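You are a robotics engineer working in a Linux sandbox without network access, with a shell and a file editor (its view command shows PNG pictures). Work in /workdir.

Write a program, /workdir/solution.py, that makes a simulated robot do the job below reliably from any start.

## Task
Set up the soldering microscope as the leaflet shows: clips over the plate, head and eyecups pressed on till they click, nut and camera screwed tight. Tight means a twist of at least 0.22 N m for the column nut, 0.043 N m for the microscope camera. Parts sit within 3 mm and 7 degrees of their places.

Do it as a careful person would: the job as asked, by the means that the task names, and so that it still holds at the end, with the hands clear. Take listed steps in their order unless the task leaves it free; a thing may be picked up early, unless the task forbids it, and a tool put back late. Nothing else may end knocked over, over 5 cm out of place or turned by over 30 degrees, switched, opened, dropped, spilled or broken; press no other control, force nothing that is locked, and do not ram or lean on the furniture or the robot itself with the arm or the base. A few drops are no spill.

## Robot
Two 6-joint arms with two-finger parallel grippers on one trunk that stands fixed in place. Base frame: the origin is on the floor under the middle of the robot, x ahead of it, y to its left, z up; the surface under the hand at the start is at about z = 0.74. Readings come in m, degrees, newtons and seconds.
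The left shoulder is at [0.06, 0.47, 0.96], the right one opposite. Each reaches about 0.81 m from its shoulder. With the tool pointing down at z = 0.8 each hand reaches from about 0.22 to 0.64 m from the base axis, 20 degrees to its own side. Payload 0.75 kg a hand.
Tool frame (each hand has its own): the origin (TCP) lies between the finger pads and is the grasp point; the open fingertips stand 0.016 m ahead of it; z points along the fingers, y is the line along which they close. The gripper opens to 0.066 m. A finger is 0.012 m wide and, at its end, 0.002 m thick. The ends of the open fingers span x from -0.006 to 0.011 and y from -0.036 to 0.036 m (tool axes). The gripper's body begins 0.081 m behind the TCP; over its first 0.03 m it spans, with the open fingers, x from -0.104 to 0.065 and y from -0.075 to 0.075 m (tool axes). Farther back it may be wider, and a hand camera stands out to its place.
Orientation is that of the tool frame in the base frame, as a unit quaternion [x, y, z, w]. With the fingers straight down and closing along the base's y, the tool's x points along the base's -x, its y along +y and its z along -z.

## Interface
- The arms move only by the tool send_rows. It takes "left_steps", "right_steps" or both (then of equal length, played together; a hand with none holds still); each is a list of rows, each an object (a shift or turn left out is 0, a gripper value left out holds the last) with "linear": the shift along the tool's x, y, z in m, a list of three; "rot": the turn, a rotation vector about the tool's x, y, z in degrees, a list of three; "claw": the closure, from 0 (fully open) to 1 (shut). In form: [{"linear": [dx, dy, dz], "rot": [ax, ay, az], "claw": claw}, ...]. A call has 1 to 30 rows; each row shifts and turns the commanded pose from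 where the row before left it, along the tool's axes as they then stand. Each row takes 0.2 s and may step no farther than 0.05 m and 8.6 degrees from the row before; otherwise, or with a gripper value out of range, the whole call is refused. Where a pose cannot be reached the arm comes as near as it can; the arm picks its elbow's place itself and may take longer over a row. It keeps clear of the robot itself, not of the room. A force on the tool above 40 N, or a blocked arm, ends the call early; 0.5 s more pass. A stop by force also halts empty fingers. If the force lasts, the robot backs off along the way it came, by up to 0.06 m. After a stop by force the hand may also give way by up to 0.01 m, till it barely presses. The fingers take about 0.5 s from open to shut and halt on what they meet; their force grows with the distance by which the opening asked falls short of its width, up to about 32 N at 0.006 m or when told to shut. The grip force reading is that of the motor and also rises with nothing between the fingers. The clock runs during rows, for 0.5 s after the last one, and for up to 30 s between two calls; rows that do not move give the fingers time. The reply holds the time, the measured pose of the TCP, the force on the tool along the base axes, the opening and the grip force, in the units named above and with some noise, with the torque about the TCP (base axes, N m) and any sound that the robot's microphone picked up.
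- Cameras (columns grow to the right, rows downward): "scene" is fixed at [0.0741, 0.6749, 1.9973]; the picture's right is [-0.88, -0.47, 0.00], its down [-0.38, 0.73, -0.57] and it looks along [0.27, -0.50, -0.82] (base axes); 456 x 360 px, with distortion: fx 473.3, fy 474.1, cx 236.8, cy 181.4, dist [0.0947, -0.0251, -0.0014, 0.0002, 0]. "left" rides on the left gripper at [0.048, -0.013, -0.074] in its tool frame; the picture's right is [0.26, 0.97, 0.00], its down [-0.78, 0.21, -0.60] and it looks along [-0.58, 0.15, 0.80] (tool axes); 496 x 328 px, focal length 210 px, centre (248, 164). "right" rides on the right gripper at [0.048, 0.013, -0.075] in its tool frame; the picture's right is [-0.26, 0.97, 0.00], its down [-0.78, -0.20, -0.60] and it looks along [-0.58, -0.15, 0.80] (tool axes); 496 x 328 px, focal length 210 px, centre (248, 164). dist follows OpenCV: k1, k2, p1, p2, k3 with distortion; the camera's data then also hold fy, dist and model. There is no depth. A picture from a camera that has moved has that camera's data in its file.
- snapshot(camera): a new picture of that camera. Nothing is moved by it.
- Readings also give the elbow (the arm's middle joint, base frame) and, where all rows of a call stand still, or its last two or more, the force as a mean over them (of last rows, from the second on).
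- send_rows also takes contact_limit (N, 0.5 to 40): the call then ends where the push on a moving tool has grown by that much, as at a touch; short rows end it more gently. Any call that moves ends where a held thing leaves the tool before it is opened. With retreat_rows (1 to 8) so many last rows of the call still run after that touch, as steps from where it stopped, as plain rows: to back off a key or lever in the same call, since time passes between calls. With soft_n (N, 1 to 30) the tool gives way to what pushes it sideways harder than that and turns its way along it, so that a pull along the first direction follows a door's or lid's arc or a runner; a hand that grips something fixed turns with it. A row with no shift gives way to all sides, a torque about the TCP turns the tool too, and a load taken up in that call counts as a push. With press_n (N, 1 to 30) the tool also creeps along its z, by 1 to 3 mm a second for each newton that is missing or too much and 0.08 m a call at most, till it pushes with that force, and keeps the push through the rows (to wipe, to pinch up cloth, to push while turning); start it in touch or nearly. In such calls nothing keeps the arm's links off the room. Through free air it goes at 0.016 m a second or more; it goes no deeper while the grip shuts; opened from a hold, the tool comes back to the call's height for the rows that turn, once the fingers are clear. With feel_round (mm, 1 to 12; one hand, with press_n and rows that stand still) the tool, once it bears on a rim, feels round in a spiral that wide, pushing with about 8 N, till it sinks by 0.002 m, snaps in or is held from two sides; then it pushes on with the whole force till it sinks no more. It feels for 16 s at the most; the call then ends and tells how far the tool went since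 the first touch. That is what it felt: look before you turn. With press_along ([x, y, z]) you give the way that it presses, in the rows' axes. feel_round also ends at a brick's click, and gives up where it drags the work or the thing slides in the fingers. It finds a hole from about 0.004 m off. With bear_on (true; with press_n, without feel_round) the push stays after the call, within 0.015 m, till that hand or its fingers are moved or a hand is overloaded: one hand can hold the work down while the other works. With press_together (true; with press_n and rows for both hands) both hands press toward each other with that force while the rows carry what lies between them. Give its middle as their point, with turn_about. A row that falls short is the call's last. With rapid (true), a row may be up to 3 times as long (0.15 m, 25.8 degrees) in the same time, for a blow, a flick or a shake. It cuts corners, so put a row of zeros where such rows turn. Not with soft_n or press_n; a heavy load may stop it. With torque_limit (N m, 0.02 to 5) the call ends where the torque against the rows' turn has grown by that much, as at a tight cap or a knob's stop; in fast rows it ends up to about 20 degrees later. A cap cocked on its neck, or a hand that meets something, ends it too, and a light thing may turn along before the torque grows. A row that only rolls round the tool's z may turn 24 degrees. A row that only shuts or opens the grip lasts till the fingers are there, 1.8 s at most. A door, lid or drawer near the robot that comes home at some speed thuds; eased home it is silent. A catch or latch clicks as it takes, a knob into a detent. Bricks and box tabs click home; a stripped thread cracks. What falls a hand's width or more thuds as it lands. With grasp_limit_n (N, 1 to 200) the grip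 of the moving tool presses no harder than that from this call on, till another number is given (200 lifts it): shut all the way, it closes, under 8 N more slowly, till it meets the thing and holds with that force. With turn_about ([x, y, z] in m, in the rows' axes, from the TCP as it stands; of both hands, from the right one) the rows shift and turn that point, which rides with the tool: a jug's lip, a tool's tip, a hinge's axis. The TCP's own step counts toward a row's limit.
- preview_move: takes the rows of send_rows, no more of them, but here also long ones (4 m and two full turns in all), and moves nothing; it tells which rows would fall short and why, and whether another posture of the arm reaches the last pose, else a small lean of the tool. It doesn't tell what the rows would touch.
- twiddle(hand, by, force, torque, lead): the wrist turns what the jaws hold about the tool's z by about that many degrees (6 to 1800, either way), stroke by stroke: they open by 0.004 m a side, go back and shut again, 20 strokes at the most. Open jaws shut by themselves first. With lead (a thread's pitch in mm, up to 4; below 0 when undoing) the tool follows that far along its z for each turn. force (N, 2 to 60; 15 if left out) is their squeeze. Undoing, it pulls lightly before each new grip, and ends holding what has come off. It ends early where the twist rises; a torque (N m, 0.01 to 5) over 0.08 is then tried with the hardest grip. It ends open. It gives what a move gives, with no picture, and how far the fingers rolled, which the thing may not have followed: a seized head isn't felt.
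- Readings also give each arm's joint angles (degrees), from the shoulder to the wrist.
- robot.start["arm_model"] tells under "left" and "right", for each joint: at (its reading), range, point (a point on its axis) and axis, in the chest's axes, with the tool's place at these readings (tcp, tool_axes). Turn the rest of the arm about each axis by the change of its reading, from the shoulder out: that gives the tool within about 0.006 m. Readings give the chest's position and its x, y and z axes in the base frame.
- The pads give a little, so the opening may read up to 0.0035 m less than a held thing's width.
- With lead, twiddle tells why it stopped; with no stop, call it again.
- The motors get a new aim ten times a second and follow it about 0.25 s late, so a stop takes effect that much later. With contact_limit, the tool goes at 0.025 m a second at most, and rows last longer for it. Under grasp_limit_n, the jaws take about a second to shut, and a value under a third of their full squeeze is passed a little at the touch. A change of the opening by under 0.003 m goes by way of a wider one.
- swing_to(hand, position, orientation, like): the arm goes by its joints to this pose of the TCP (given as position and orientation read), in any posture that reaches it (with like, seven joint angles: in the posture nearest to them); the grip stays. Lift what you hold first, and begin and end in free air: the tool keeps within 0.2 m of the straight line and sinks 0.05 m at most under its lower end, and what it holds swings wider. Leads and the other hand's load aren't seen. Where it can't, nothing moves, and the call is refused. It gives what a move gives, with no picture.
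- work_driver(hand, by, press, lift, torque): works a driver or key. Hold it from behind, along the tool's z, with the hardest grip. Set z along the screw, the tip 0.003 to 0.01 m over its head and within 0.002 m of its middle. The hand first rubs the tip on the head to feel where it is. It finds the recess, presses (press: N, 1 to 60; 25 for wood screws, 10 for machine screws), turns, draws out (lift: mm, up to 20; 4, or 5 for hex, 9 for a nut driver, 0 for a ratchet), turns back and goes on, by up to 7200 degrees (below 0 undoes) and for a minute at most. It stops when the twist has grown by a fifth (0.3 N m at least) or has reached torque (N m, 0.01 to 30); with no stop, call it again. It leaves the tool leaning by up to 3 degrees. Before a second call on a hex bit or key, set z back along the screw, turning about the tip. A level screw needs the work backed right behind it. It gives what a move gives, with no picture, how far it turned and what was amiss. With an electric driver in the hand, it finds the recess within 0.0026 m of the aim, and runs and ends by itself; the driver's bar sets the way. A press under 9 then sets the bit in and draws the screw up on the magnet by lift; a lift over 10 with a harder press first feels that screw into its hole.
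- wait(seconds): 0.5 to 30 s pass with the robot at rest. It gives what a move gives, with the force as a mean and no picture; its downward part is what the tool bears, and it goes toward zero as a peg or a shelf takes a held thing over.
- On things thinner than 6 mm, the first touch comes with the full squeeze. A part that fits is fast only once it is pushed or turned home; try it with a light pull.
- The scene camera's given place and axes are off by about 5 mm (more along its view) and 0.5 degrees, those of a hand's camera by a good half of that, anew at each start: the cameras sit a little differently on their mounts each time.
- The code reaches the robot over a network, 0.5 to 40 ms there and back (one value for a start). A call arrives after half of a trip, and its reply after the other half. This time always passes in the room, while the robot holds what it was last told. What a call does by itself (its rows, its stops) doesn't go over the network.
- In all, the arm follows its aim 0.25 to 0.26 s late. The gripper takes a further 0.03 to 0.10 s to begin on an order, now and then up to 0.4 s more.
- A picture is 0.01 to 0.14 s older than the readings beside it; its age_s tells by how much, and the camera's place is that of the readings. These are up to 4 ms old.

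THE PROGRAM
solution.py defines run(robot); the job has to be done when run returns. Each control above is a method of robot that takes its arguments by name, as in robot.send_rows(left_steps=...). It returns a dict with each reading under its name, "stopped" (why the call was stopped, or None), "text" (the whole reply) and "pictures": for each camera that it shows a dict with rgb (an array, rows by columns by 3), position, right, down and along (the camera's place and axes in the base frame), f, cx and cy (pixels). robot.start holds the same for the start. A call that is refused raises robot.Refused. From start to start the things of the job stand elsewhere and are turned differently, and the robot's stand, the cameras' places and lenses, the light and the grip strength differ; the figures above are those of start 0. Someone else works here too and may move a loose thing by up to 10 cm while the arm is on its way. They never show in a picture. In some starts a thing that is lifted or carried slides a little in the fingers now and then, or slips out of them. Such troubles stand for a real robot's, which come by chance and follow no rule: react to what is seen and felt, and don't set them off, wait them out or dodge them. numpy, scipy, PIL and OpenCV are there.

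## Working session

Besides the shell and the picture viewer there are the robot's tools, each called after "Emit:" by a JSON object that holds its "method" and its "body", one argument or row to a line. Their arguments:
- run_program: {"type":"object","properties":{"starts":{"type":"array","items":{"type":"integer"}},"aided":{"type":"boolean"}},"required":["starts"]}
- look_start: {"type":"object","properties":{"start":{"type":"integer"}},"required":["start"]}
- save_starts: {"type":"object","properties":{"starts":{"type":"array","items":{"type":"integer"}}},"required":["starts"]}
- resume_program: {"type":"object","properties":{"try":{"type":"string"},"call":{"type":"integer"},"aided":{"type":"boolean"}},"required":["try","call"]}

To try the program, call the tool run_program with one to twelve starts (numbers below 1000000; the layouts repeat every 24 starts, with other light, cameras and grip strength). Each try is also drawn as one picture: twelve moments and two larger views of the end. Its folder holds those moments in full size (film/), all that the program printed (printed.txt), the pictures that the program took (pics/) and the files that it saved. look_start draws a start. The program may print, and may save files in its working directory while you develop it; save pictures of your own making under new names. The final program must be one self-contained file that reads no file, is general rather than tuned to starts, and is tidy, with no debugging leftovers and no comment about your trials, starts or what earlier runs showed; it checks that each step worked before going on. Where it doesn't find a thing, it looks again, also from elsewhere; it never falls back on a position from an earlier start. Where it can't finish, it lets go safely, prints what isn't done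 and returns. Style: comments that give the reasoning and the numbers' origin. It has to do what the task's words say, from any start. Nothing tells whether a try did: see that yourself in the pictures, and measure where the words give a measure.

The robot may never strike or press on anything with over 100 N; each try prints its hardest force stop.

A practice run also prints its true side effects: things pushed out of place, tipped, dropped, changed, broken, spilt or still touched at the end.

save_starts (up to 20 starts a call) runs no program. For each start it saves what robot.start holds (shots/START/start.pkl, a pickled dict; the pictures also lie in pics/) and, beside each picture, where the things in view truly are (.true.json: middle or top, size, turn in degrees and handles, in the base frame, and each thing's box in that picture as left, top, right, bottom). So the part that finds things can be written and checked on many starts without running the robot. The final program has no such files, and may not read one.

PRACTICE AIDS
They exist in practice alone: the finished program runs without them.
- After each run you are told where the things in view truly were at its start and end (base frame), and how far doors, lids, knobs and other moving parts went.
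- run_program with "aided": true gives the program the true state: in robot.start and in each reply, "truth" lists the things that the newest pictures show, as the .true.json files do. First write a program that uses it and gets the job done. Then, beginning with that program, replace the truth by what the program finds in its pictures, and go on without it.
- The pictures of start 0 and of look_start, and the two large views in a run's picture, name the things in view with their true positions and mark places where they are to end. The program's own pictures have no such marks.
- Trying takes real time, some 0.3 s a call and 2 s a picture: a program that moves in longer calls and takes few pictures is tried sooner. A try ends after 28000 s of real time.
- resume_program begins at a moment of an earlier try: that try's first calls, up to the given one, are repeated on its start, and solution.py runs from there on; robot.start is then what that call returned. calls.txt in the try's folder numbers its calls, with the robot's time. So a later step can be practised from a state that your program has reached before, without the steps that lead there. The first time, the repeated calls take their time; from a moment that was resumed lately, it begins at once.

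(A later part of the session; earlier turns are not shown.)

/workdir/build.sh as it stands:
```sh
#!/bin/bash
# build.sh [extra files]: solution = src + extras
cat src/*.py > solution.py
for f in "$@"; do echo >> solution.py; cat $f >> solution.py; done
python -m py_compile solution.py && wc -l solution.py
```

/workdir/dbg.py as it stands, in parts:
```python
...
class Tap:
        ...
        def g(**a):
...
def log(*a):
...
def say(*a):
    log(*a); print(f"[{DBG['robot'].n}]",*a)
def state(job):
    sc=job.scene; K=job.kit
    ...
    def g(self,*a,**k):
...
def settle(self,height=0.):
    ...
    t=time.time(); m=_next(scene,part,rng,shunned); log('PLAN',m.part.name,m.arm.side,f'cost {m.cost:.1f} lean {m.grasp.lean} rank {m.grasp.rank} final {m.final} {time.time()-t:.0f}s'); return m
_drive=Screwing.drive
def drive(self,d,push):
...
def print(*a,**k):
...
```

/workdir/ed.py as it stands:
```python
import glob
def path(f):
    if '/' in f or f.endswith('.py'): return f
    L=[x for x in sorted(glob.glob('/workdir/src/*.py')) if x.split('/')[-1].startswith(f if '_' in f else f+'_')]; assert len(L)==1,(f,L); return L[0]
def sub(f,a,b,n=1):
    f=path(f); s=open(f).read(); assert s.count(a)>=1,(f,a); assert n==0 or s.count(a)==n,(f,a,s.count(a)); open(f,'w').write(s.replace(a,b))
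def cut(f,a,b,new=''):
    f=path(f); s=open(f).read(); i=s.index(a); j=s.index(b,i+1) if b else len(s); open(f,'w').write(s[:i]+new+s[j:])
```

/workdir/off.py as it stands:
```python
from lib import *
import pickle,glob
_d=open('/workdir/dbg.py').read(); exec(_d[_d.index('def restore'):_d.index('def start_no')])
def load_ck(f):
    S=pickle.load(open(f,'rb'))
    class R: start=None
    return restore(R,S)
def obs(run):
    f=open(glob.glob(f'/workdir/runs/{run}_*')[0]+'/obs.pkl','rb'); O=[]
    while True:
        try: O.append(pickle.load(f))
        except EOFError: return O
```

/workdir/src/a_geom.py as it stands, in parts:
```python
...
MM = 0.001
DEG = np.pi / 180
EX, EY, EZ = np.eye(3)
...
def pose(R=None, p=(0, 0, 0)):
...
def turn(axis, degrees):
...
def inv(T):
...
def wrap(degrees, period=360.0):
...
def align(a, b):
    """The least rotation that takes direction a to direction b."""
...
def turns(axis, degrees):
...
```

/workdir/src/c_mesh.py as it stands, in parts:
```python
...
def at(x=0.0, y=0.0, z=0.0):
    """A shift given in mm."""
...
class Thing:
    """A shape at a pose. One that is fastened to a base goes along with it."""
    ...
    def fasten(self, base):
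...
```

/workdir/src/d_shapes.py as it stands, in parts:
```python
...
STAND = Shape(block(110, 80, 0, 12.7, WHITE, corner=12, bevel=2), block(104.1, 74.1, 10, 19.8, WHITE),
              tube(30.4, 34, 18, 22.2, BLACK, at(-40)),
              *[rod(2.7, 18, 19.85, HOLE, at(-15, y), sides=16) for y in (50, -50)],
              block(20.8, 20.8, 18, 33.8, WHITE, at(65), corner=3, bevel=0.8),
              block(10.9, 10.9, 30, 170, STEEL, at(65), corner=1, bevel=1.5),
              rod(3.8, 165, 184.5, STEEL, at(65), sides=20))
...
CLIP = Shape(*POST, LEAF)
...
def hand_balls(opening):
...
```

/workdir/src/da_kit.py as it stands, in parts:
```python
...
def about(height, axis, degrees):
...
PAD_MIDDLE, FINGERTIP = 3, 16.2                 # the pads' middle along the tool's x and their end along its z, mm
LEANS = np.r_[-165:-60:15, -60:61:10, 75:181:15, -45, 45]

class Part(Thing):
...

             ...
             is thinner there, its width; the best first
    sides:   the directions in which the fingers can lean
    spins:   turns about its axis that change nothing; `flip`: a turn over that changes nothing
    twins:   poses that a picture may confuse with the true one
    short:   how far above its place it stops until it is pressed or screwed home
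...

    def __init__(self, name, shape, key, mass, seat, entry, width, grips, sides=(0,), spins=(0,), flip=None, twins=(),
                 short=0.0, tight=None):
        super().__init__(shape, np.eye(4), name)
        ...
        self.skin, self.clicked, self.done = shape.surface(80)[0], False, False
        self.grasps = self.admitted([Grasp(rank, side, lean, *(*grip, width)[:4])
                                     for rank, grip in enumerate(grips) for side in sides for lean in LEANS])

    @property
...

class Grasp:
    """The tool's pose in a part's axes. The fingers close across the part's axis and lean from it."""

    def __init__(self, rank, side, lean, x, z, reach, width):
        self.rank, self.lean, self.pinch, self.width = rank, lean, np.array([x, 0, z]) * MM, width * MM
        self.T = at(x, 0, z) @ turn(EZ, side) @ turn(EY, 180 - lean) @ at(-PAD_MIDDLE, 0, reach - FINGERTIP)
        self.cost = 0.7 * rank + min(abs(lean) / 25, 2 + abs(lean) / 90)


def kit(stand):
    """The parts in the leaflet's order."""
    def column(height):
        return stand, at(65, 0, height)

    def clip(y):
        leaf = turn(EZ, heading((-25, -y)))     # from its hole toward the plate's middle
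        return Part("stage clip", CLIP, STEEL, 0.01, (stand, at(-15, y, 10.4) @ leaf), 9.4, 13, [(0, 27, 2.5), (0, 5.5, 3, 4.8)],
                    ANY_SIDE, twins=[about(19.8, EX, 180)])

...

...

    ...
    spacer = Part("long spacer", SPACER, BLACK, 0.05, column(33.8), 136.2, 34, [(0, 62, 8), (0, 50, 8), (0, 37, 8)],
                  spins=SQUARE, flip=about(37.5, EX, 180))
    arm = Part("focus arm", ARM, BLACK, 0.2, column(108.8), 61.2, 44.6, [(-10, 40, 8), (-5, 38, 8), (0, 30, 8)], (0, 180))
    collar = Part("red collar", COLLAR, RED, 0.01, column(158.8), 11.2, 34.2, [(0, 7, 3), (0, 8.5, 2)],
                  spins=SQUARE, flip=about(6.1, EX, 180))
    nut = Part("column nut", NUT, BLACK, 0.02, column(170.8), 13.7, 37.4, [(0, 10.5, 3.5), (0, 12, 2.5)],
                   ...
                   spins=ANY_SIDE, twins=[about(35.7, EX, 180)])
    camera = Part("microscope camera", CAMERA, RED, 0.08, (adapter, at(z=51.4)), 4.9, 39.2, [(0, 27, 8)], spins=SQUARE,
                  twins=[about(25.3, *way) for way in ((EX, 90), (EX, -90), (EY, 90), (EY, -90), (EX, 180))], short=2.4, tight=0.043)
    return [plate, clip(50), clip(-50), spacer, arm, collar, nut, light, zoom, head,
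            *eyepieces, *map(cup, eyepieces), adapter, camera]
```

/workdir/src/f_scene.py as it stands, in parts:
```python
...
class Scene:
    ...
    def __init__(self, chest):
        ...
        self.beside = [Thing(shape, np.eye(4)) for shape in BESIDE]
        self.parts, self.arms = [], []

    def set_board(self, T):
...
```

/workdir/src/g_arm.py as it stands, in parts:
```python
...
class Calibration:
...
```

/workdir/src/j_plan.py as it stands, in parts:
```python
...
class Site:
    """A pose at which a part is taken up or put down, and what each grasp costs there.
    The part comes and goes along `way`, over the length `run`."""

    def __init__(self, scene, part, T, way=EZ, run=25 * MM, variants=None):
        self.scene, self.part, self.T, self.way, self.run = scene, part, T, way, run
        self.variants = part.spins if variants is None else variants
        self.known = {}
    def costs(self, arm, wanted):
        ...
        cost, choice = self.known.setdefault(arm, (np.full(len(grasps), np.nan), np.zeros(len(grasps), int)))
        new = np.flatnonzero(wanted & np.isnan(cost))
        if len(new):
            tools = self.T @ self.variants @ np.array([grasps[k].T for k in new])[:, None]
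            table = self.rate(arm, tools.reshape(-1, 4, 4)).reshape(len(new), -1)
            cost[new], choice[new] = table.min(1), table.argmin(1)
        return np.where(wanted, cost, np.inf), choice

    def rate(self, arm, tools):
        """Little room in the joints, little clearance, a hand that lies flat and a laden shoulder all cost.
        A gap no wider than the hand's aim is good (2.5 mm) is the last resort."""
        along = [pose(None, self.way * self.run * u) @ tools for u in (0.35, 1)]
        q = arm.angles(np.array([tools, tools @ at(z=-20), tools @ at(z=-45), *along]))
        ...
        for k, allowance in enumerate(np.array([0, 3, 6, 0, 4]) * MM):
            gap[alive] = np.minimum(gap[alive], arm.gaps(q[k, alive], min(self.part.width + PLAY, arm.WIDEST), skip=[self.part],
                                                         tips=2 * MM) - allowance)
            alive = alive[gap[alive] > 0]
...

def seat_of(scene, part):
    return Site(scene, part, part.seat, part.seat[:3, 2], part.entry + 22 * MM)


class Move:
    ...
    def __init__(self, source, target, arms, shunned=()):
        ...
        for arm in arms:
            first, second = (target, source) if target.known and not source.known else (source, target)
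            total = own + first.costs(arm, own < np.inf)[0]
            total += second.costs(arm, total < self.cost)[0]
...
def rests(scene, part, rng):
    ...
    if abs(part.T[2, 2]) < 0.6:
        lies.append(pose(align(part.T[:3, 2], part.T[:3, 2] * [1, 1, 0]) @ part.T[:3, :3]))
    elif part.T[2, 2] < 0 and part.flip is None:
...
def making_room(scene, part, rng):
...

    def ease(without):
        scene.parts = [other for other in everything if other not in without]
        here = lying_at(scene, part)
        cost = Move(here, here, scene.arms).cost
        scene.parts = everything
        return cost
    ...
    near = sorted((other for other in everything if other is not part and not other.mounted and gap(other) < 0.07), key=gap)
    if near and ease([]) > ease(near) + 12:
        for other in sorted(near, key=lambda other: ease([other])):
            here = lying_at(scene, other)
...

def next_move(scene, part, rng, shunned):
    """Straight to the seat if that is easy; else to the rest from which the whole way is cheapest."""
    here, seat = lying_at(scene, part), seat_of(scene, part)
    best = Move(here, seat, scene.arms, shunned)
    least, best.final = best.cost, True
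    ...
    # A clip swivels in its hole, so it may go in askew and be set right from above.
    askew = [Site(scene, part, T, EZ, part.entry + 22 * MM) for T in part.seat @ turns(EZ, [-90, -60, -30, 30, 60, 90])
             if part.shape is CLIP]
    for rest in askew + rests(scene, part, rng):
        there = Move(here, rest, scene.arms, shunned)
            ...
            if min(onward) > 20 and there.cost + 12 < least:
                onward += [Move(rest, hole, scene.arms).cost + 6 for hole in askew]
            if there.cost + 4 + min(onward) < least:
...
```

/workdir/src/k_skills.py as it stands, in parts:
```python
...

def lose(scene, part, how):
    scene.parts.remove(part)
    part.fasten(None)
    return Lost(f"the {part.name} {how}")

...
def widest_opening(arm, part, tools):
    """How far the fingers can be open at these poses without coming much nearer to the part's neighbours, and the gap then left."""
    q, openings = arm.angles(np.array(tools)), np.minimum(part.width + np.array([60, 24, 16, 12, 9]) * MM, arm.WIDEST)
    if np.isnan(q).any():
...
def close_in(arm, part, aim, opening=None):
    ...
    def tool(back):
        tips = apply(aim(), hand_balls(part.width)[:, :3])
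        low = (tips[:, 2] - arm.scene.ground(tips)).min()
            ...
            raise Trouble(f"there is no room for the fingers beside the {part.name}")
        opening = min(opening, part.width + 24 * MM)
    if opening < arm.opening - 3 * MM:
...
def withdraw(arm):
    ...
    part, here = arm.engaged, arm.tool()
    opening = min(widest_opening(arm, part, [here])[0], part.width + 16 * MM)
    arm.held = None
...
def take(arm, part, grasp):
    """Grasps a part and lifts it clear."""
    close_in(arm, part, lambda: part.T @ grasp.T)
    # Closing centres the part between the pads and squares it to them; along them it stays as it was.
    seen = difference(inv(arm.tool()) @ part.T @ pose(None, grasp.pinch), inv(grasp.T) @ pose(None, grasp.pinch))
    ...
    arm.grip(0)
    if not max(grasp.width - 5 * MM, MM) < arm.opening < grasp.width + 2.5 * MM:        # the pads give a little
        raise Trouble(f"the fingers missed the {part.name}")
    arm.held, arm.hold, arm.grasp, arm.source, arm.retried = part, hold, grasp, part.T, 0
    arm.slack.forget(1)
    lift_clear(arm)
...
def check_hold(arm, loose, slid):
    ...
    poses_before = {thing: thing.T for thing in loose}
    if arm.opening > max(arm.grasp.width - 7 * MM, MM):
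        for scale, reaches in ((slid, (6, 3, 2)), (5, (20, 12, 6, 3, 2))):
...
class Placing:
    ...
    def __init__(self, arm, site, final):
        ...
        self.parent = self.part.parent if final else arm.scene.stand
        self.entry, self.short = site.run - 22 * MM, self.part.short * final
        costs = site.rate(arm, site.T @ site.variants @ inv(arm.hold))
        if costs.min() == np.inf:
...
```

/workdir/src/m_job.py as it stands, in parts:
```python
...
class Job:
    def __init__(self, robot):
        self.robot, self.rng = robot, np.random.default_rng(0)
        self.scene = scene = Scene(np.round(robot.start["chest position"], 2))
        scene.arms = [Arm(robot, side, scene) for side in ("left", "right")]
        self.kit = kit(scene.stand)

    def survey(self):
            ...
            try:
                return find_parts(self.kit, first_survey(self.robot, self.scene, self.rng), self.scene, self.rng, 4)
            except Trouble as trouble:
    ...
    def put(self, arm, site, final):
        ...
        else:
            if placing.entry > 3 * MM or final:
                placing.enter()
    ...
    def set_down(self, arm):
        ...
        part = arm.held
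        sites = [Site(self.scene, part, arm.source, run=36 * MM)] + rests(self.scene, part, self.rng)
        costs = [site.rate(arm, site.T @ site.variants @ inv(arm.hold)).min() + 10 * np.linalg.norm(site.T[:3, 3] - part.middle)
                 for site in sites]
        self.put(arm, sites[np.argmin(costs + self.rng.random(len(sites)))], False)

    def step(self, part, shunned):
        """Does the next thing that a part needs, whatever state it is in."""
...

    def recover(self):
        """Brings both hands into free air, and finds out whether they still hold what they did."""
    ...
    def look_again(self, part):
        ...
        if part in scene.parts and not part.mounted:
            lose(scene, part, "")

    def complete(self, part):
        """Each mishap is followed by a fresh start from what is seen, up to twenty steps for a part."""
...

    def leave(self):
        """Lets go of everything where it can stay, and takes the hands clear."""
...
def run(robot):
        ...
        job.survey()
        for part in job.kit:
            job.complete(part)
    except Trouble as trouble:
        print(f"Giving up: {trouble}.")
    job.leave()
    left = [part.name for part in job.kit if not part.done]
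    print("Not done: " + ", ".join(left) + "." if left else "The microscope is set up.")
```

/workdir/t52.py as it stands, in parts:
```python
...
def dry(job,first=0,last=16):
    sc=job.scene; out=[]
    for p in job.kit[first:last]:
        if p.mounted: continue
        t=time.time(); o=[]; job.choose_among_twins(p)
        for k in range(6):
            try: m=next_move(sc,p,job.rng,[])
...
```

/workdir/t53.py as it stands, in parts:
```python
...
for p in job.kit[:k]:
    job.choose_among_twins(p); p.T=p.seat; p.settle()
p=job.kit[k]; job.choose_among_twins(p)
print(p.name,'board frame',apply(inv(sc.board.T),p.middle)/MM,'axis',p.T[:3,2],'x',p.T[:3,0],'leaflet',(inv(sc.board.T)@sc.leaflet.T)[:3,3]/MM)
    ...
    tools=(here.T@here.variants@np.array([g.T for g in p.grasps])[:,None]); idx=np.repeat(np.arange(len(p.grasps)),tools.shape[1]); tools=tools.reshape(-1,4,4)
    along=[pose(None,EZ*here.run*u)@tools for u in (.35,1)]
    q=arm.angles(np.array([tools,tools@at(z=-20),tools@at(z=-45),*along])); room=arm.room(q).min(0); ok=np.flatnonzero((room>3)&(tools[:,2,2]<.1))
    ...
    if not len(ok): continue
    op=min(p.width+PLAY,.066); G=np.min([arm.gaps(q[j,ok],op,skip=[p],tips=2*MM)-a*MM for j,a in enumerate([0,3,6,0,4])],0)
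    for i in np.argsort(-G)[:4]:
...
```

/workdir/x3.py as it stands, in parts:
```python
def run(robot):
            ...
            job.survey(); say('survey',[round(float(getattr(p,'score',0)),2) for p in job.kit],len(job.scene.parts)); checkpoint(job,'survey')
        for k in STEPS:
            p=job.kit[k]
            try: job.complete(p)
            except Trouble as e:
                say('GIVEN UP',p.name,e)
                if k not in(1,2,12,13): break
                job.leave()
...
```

View /workdir/v/a.jpg

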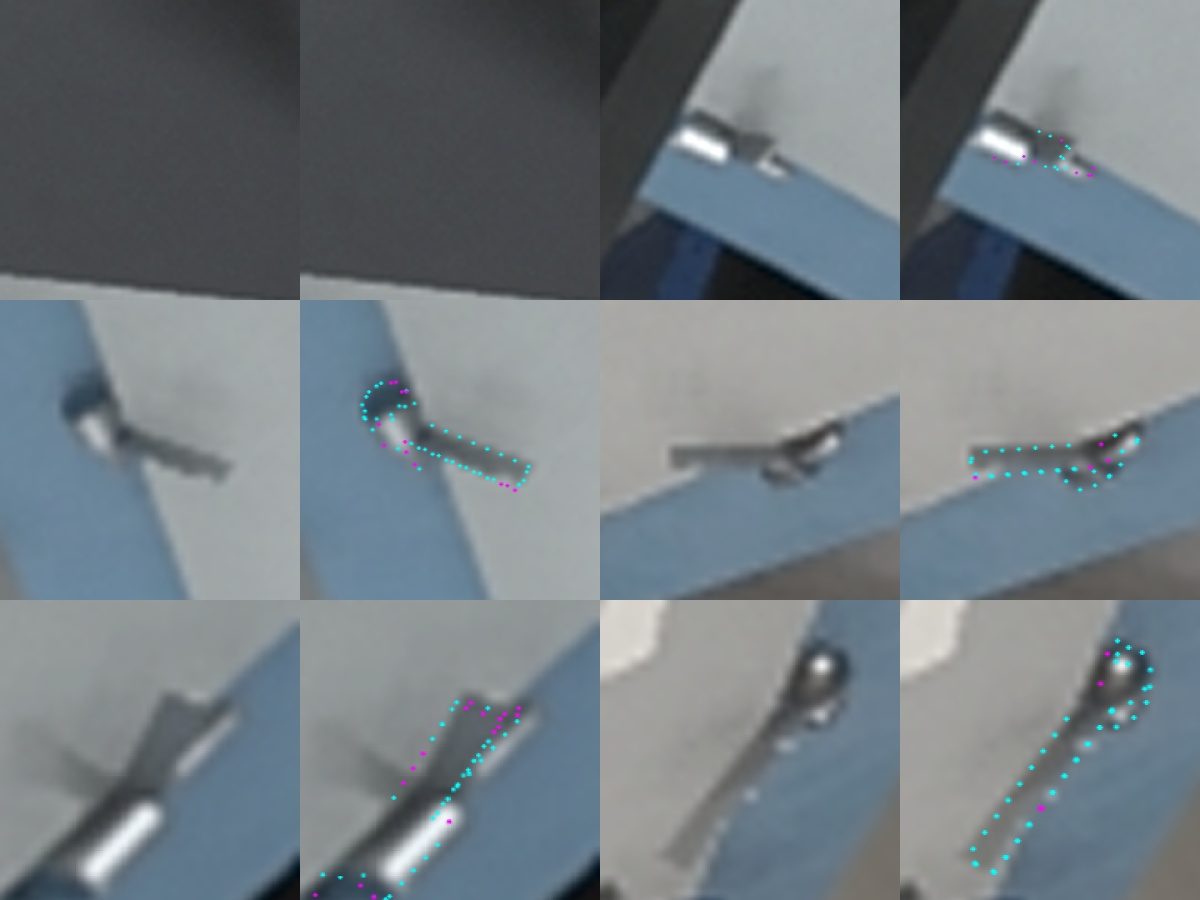

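```bash
cd /workdir; cat > e.py <<'E'
from ed import *
# ---- kit
sub('da_kit','''    sides:   the directions in which the fingers can lean
''','''    sides:   the directions in which the fingers can lean
    makeshifts: grasps that only serve to carry it to a rest, each as a grip with its width, side and roll
''')
sub('da_kit','''sides=(0,), spins=(0,), flip=None, twins=(),
                 short=0.0, tight=None):''','''sides=(0,), makeshifts=(), spins=(0,), flip=None,
                 twins=(), short=0.0, tight=None):''')
sub('da_kit','''        self.grasps = self.admitted([Grasp(rank, side, lean, *(*grip, width)[:4])
                                     for rank, grip in enumerate(grips) for side in sides for lean in LEANS])
''','''        self.grasps = self.admitted([Grasp(self, rank, lean, *(*grip, width)[:4], side)
                                     for rank, grip in enumerate(grips) for side in sides for lean in LEANS]
                                    + [Grasp(self, MAKESHIFT, lean, *grip) for grip in makeshifts for lean in LEANS])
''')
sub('da_kit','''LEANS = np.r_''','''MAKESHIFT = 10                                  # the rank of a grasp that is too unsure for seating a part
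LEANS = np.r_''')
cut('da_kit','class Grasp:','def kit(stand):','''class Grasp:
    """The tool's pose in a part's axes. The fingers close across the part's axis, unless rolled, and lean from it.
    They open beyond `span`, and read between `least` and `width` once shut, since the pads give up to 3.5 mm."""

    def __init__(self, part, rank, lean, x, z, reach, width, side, roll=0):
        self.rank, self.lean, self.side, self.pinch, self.width = rank, lean, side, np.array([x, 0, z]) * MM, width * MM
        self.least, self.span = max(min(self.width, part.width) - 5 * MM, MM), max(self.width, part.width)
        self.T = at(x, 0, z) @ turn(EX, roll) @ turn(EZ, side) @ turn(EY, 180 - lean) @ at(-PAD_MIDDLE, 0, reach - FINGERTIP)
        self.cost = 0.7 * rank + min(abs(lean) / 25, 2 + abs(lean) / 90)


def askew(z, reach, width):
    """Grasps on a square part toward its corners, whose radius is 3 mm."""
    return [(0, z, reach, (width - 6) * np.sqrt(2) * np.cos((side - 45) * DEG) + 6, side) for side in range(15, 90, 15)]


''')
sub('da_kit','''                    ANY_SIDE, twins=[about(19.8, EX, 180)])''','''                    ANY_SIDE, [(x, 16, 3, 32, 0, roll) for x in (0, -2) for roll in (90, -90)], twins=[about(19.8, EX, 180)])''')
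sub('da_kit','''                  spins=SQUARE, flip=about(37.5, EX, 180))''','''                  makeshifts=askew(62, 8, 34), spins=SQUARE, flip=about(37.5, EX, 180))''')
sub('da_kit','''(0, 30, 8)], (0, 180))''','''(0, 30, 8)], (0, 180),
               [(0, z, 2, 44.6, side) for z in (48, 49.5) for side in (90, 270)])''')
sub('da_kit','''                  spins=SQUARE, flip=about(6.1, EX, 180))''','''                  makeshifts=askew(7, 3, 34.2), spins=SQUARE, flip=about(6.1, EX, 180))''')
sub('da_kit','''39.2, [(0, 27, 8)], spins=SQUARE,
                  twins=[about(25.3, *way) for way in ((EX, 90), (EX, -90), (EY, 90), (EY, -90), (EX, 180))], short=2.4, tight=0.043)''',
'''39.2, [(0, 27, 8)],
                  makeshifts=askew(29, 8, 39.2), spins=SQUARE, short=2.4, tight=0.043,
                  twins=[about(25.3, *way) for way in ((EX, 90), (EX, -90), (EY, 90), (EY, -90), (EX, 180))])''')
# ---- planner
sub('j_p','''    The part comes and goes along `way`, over the length `run`."""

    def __init__(self, scene, part, T, way=EZ, run=25 * MM, variants=None):
        self.scene, self.part, self.T, self.way, self.run = scene, part, T, way, run
''','''    The part comes and goes along `way`: for 25 mm, or if it has an `entry`, until it is 22 mm clear of that."""

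    def __init__(self, scene, part, T, way=EZ, entry=3 * MM, variants=None, exact=False):
        self.scene, self.part, self.T, self.way, self.entry, self.exact = scene, part, T, way, entry, exact
''')
sub('j_p','''        new = np.flatnonzero(wanted & np.isnan(cost))
        if len(new):
            tools = self.T @ self.variants @ np.array([grasps[k].T for k in new])[:, None]
            table = self.rate(arm, tools.reshape(-1, 4, 4)).reshape(len(new), -1)
''','''        spans, wanted = np.array([grasp.span for grasp in grasps]), wanted & [g.rank < MAKESHIFT or not self.exact for g in grasps]
        for span in set(spans[wanted & np.isnan(cost)]):
            new = np.flatnonzero(wanted & np.isnan(cost) & (spans == span))
            tools = self.T @ self.variants @ np.array([grasps[k].T for k in new])[:, None]
            table = self.rate(arm, tools.reshape(-1, 4, 4), span).reshape(len(new), -1)
''')
sub('j_p','def rate(self, arm, tools):','def rate(self, arm, tools, span):')
sub('j_p','self.way * self.run * u)','self.way * (self.entry + 22 * MM) * u)')
sub('j_p','''min(self.part.width + PLAY, arm.WIDEST), skip=[self.part],
                                                         tips=2 * MM) - allowance)''','''min(span + PLAY, arm.WIDEST), skip=[self.part],
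                                                         tips=2 * MM) - allowance)''')
sub('j_p','''def seat_of(scene, part):
    return Site(scene, part, part.seat, part.seat[:3, 2], part.entry + 22 * MM)
''','''def seat_of(scene, part, T=None):
    """A part's own seat, or another of that kind."""
    T = part.seat if T is None else T
    return Site(scene, part, T, T[:3, 2], part.entry, exact=True)


def ease(site):
    """The cost of the best grasp at a site."""
    return Move(site, site, site.scene.arms).cost
''')
sub('j_p','''            first, second = (target, source) if target.known and not source.known else (source, target)
''','''            first, second = (target, source) if target.exact or target.known and not source.known else (source, target)
''')
sub('j_p','''        lies.append(pose(align(part.T[:3, 2], part.T[:3, 2] * [1, 1, 0]) @ part.T[:3, :3]))''','''        lies.append(pose(levelled(part, scene)[:3, :3]))''')
sub('j_p','''    def ease(without):
        scene.parts = [other for other in everything if other not in without]
        here = lying_at(scene, part)
        cost = Move(here, here, scene.arms).cost
''','''    def ease_without(others):
        scene.parts = [other for other in everything if other not in others]
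        cost = ease(lying_at(scene, part))
''')
sub('j_p','''    if near and ease([]) > ease(near) + 12:
        for other in sorted(near, key=lambda other: ease([other])):''','''    if near and ease_without([]) > ease_without(near) + 12:
        for other in sorted(near, key=lambda other: ease_without([other])):''')
sub('j_p','''def next_move(scene, part, rng, shunned):''','''def fetching(scene, part, rng, shunned):
    """If the microscope, built up to this part's turn, would bar the way to it: the move that takes it to a better place now."""
    def ease_later(site):
        earlier = scene.kit[:scene.kit.index(part)]
        lying = [other.T for other in earlier]
        for other in earlier:
            other.T = other.seat
        cost = ease(Site(scene, part, site.T, variants=site.variants))
        for other, T in zip(earlier, lying):
            other.T = T
        return cost

    here = lying_at(scene, part)
    best, least = None, ease_later(here) - 4
    if least > 12 and least > ease(here):
        for rest in rests(scene, part, rng):
            move = Move(here, rest, scene.arms, shunned)
            if move.cost < least and move.cost + ease_later(rest) < least:
                best, least = move, move.cost + ease_later(rest)
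    return best


def choose_among_twins(scene, part):
    """Of two equal parts, the one that is much easier to bring to this seat takes it."""
    for twin in scene.parts:
        if twin.shape is part.shape and twin is not part and not twin.mounted:
            own, other = (sum(Move(lying_at(scene, one), seat_of(scene, one, seat), scene.arms).cost
                              for one, seat in zip(pair, (part.seat, twin.seat))) for pair in ((part, twin), (twin, part)))
            if other < own - 1:
                part.T, twin.T = twin.T, part.T


def next_move(scene, part, rng, shunned):''')
sub('j_p','''    here, seat = lying_at(scene, part), seat_of(scene, part)
''','''    choose_among_twins(scene, part)
    here, seat = lying_at(scene, part), seat_of(scene, part)
''')
sub('j_p','''    askew = [Site(scene, part, T, EZ, part.entry + 22 * MM) for T in part.seat @ turns(EZ, [-90, -60, -30, 30, 60, 90])
             if part.shape is CLIP]
    for rest in askew + rests''','''    holes = [seat_of(scene, part, T) for T in part.seat @ turns(EZ, [-90, -60, -30, 30, 60, 90]) if part.shape is CLIP]
    for rest in holes + rests''')
sub('j_p','for hole in askew]','for hole in holes]')
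sub('f_sc','''        self.parts, self.arms = [], []
''','''        self.kit, self.parts, self.arms = kit(self.stand), [], []       # `parts` holds those of the kit whose place is known
''')
# ---- skills
sub('k_sk','np.minimum(part.width + np.array([60, 24, 16, 12, 9]) * MM, arm.WIDEST)','np.minimum(arm.grasp.span + np.array([60, 24, 16, 12, 9]) * MM, arm.WIDEST)')
sub('k_sk','hand_balls(part.width)[:, :3])','hand_balls(arm.grasp.span)[:, :3])')
sub('k_sk','opening = min(opening, part.width + 24 * MM)','opening = min(opening, arm.grasp.span + 24 * MM)')
sub('k_sk','[here])[0], part.width + 16 * MM)','[here])[0], arm.grasp.span + 16 * MM)')
sub('k_sk','''    close_in(arm, part, lambda: part.T @ grasp.T)
''','''    arm.grasp = grasp
    close_in(arm, part, lambda: part.T @ grasp.T)
''')
sub('k_sk','''    if not max(grasp.width - 5 * MM, MM) < arm.opening < grasp.width + 2.5 * MM:        # the pads give a little
        raise Trouble(f"the fingers missed the {part.name}")
    arm.held, arm.hold, arm.grasp, arm.source, arm.retried = part, hold, grasp, part.T, 0
''','''    if not grasp.least < arm.opening < grasp.width + 2.5 * MM:
        raise Trouble(f"the fingers missed the {part.name}")
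    if grasp.rank == MAKESHIFT and arm.opening < part.width + MM:       # a square that was taken askew has swung flat
        hold = hold @ turn(EZ, wrap(grasp.side, 90))
    arm.held, arm.hold, arm.source, arm.retried = part, hold, part.T, 0
''')
sub('k_sk','if arm.opening > max(arm.grasp.width - 7 * MM, MM):','if arm.opening > max(arm.grasp.least - 2 * MM, MM):')
sub('k_sk','''        self.entry, self.short = site.run - 22 * MM, self.part.short * final
        costs = site.rate(arm, site.T @ site.variants @ inv(arm.hold))''','''        self.entry, self.short = site.entry, self.part.short * final
        costs = site.rate(arm, site.T @ site.variants @ inv(arm.hold), arm.grasp.span)''')
sub('l_sc','''        close_in(arm, part, lambda''','''        arm.grasp = self.grasp
        close_in(arm, part, lambda''')
# ---- job
sub('m_job','''        self.kit = kit(scene.stand)
''','')
sub('m_job','find_parts(self.kit,','find_parts(self.scene.kit,')
sub('m_job','if placing.entry > 3 * MM or final:','if site.exact:')
sub('m_job','Site(self.scene, part, arm.source, run=36 * MM)]','Site(self.scene, part, arm.source, entry=14 * MM, exact=True)]')
sub('m_job','''        costs = [site.rate(arm, site.T @ site.variants @ inv(arm.hold)).min() + 10 * np.linalg.norm(site.T[:3, 3] - part.middle)
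                 for site in sites]''','''        costs = [site.rate(arm, site.T @ site.variants @ inv(arm.hold), arm.grasp.span).min()
                 + 10 * np.linalg.norm(site.T[:3, 3] - part.middle) for site in sites]''')
cut('m_job','    def step(self','    def recover(self','''    def step(self, part, plan, shunned):
        """Does the next thing that a part needs, whatever state it is in. Returns whether the plan asks for no more."""
        scene = self.scene
        arm = next((arm for arm in scene.arms if arm.held is not None), None)
        if part.clicked:
            scene.parts = [other for other in scene.parts if other is not part] + [part]
            part.settle()
            part.done = True
        elif arm is not None:
            # After a mishap the same hold gets one more try; then the part is set down and looked at afresh.
            held, arm.retried = arm.held, arm.retried + 1
            if held is part and arm.retried == 1 and arm.bound_for_seat:
                self.put(arm, seat_of(scene, part), True)
            else:
                self.set_down(arm)
                forget(scene, held)
        elif part.mounted:
            screw_home(scene, part)
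        elif part not in scene.parts:
            self.seek(part)
        else:
            move = plan(scene, part, self.rng, shunned)
            if move is None:
                return True
            shunned.append((move.arm, move.grasp))
            move.part.T, move.arm.bound_for_seat = move.part.T @ move.taken, move.final
            take(scene.use(move.arm), move.part, move.grasp)
            self.put(move.arm, move.target, move.final)
            shunned.clear()
        return part.done

''')
sub('m_job','lose(scene, part, "")','forget(scene, part)')
sub('k_sk','''def lose(scene, part, how):
    scene.parts.remove(part)
    part.fasten(None)
''','''def forget(scene, part):
    scene.parts.remove(part)
    part.fasten(None)


def lose(scene, part, how):
    forget(scene, part)
''')
cut('m_job','    def complete(self','    def leave(self','''    def pursue(self, part, plan, steps):
        """Works on a part for so many steps at most. Each mishap is followed by a fresh start from what is seen."""
        shunned, mishaps = [], 0
        for _ in range(steps):
            try:
                if self.troubled:
                    self.recover()
                    if mishaps and mishaps % 3 == 0:
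                        self.look_again(part)
                self.troubled = False
                if self.step(part, plan, shunned):
                    return
            except Trouble as trouble:
                self.troubled, mishaps = True, mishaps + 1
                print(f"Trying again: {trouble}.")

    def assemble(self):
        for part in self.scene.parts[:]:
            self.pursue(part, fetching, 6)
        for part in self.scene.kit:
            self.pursue(part, next_move, 24)
            if not part.done:
                raise Trouble(f"the {part.name} cannot be brought to its place")

''')
sub('m_job','self.robot, self.rng = robot, np.random.default_rng(0)','self.robot, self.rng, self.troubled = robot, np.random.default_rng(0), False')
sub('m_job','''        for part in job.kit:
            job.complete(part)
''','''        job.assemble()
''')
sub('m_job','for part in job.kit if','for part in job.scene.kit if')
# ---- harness
sub('dbg.py','def state(job):','Job.kit=property(lambda s:s.scene.kit)\ndef state(job):')
sub('off.py',"def load_ck","Job.kit=property(lambda s:s.scene.kit)\ndef load_ck")
sub('dbg.py','''        for k in STEPS:
            p=job.kit[k]
            try: job.complete(p)
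            except Trouble as e:
                say('GIVEN UP',p.name,e)
''','''        if len(STEPS) and STEPS[0]==0:
            for p in job.scene.parts[:]: job.pursue(p,fetching,6)
        for k in STEPS:
            p=job.kit[k]; job.pursue(p,next_move,24)
            if not p.done:
                say('GIVEN UP',p.name)
''')
sub('dbg.py','_drive=Screwing.drive','''_fetch=fetching
def fetching(scene,part,rng,shunned):
    m=_fetch(scene,part,rng,shunned)
    if m: log('PLAN fetch',m.part.name,m.arm.side,f'cost {m.cost:.1f} lean {m.grasp.lean} rank {m.grasp.rank}')
    return m
_drive=Screwing.drive''')
sub('t52.py','''    sc=job.scene; out=[]
''','''    sc=job.scene; out=[]
    for p in sc.parts[:]:
        m=fetching(sc,p,job.rng,[])
        if m: out.append(f"FETCH {p.name} {m.arm.side[0]}{m.cost:.0f}/{m.grasp.lean}"+'*'*(m.grasp.rank==MAKESHIFT)); p.T=m.target.T@m.given
''')
sub('t52.py',"; job.choose_among_twins(p)","")
sub('t52.py','''/{m.grasp.lean}"+('\'''','''/{m.grasp.lean}"+'*'*(m.grasp.rank==MAKESHIFT)+('\'''')
sub('t53.py','job.choose_among_twins(p)','choose_among_twins(sc,p)',0)
sub('t53.py','here.run','(here.entry+22*MM)')
sub('t53.py','op=min(p.width+PLAY,.066)','op=min(max(g.span for g in p.grasps)+PLAY,.066)')
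E
python e.py && ./build.sh; export OMP_NUM_THREADS=1 OPENBLAS_NUM_THREADS=1; (python t52.py 5 11 > v/dry_a.txt 2>&1 &) ; python t52.py 6 14 12; cat v/dry_a.txt; python - <<'E'
from off import *
for p in kit(Thing(STAND,np.eye(4))):
    m=[g for g in p.grasps if g.rank==MAKESHIFT]
    if m: print(p.name,len(p.grasps),len(m),sorted({(g.side,round(g.pinch[2]*1000,1),round(g.pinch[0]*1000)) for g in m}),sorted({int(g.lean) for g in m}))
E
```

```text
Traceback (most recent call last):
  File "/workdir/t52.py", line 28, in <module>
    t=time.time(); print(s,'; '.join(dry(load_ck(CK[s]))),f'[{time.time()-t:.0f}s]',flush=True)
                                     ~~~^^^^^^^^^^^^^^^^
  File "/workdir/t52.py", line 13, in dry
    t=time.time(); o=[]; job.choose_among_twins(p)
                         ^^^^^^^^^^^^^^^^^^^^^^
AttributeError: 'Job' object has no attribute 'choose_among_twins'
stage clip 1002 120 [(0, np.float64(16.0), -2), (0, np.float64(16.0), 0)] [-165, -150, -135, -120, -105, -90, -75, -60, -50, -45, -40, -30, -20, -10, 0, 10, 20, 30, 40, 45, 50, 60, 75, 90, 105, 120, 135, 150, 165, 180]
stage clip 1002 120 [(0, np.float64(16.0), -2), (0, np.float64(16.0), 0)] [-165, -150, -135, -120, -105, -90, -75, -60, -50, -45, -40, -30, -20, -10, 0, 10, 20, 30, 40, 45, 50, 60, 75, 90, 105, 120, 135, 150, 165, 180]
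long spacer 240 150 [(15, np.float64(62.0), 0), (30, np.float64(62.0), 0), (45, np.float64(62.0), 0), (60, np.float64(62.0), 0), (75, np.float64(62.0), 0)] [-165, -150, -135, -120, -105, -90, -75, -60, -50, -45, -40, -30, -20, -10, 0, 10, 20, 30, 40, 45, 50, 60, 75, 90, 105, 120, 135, 150, 165, 180]
focus arm 176 52 [(90, np.float64(48.0), 0), (90, np.float64(49.5), 0), (270, np.float64(48.0), 0), (270, np.float64(49.5), 0)] [-75, -60, -50, -45, -40, -30, -20, -10, 0, 10, 20, 30, 40, 45, 50, 60]
red collar 210 150 [(15, np.float64(7.0), 0), (30, np.float64(7.0), 0), (45, np.float64(7.0), 0), (60, np.float64(7.0), 0), (75, np.float64(7.0), 0)] [-165, -150, -135, -120, -105, -90, -75, -60, -50, -45, -40, -30, -20, -10, 0, 10, 20, 30, 40, 45, 50, 60, 75, 90, 105, 120, 135, 150, 165, 180]
microscope camera 180 150 [(15, np.float64(29.0), 0), (30, np.float64(29.0), 0), (45, np.float64(29.0), 0), (60, np.float64(29.0), 0), (75, np.float64(29.0), 0)] [-165, -150, -135, -120, -105, -90, -75, -60, -50, -45, -40, -30, -20, -10, 0, 10, 20, 30, 40, 45, 50, 60, 75, 90, 105, 120, 135, 150, 165, 180]Traceback (most recent call last):
  File "/workdir/e.py", line 253, in <module>
    sub('dbg.py','''        for k in STEPS:
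    ~~~^^^^^^^^^^^^^^^^^^^^^^^^^^^^^^^^^^^^
                p=job.kit[k]
                ^^^^^^^^^^^^
    ...<8 lines>...
                    say('GIVEN UP',p.name)
                    ^^^^^^^^^^^^^^^^^^^^^^
    ''')
    ^^^^
  File "/workdir/ed.py", line 6, in sub
    f=path(f); s=open(f).read(); assert s.count(a)>=1,(f,a); assert n==0 or s.count(a)==n,(f,a,s.count(a)); open(f,'w').write(s.replace(a,b))
                                        ^^^^^^^^^^^^^
AssertionError: ('dbg.py', "        for k in STEPS:\n            p=job.kit[k]\n            try: job.complete(p)\n            except Trouble as e:\n                say('GIVEN UP',p.name,e)\n")
Traceback (most recent call last):
  File "/workdir/t52.py", line 28, in <module>
    t=time.time(); print(s,'; '.join(dry(load_ck(CK[s]))),f'[{time.time()-t:.0f}s]',flush=True)
                                     ~~~^^^^^^^^^^^^^^^^
  File "/workdir/t52.py", line 13, in dry
    t=time.time(); o=[]; job.choose_among_twins(p)
                         ^^^^^^^^^^^^^^^^^^^^^^
AttributeError: 'Job' object has no attribute 'choose_among_twins'
```

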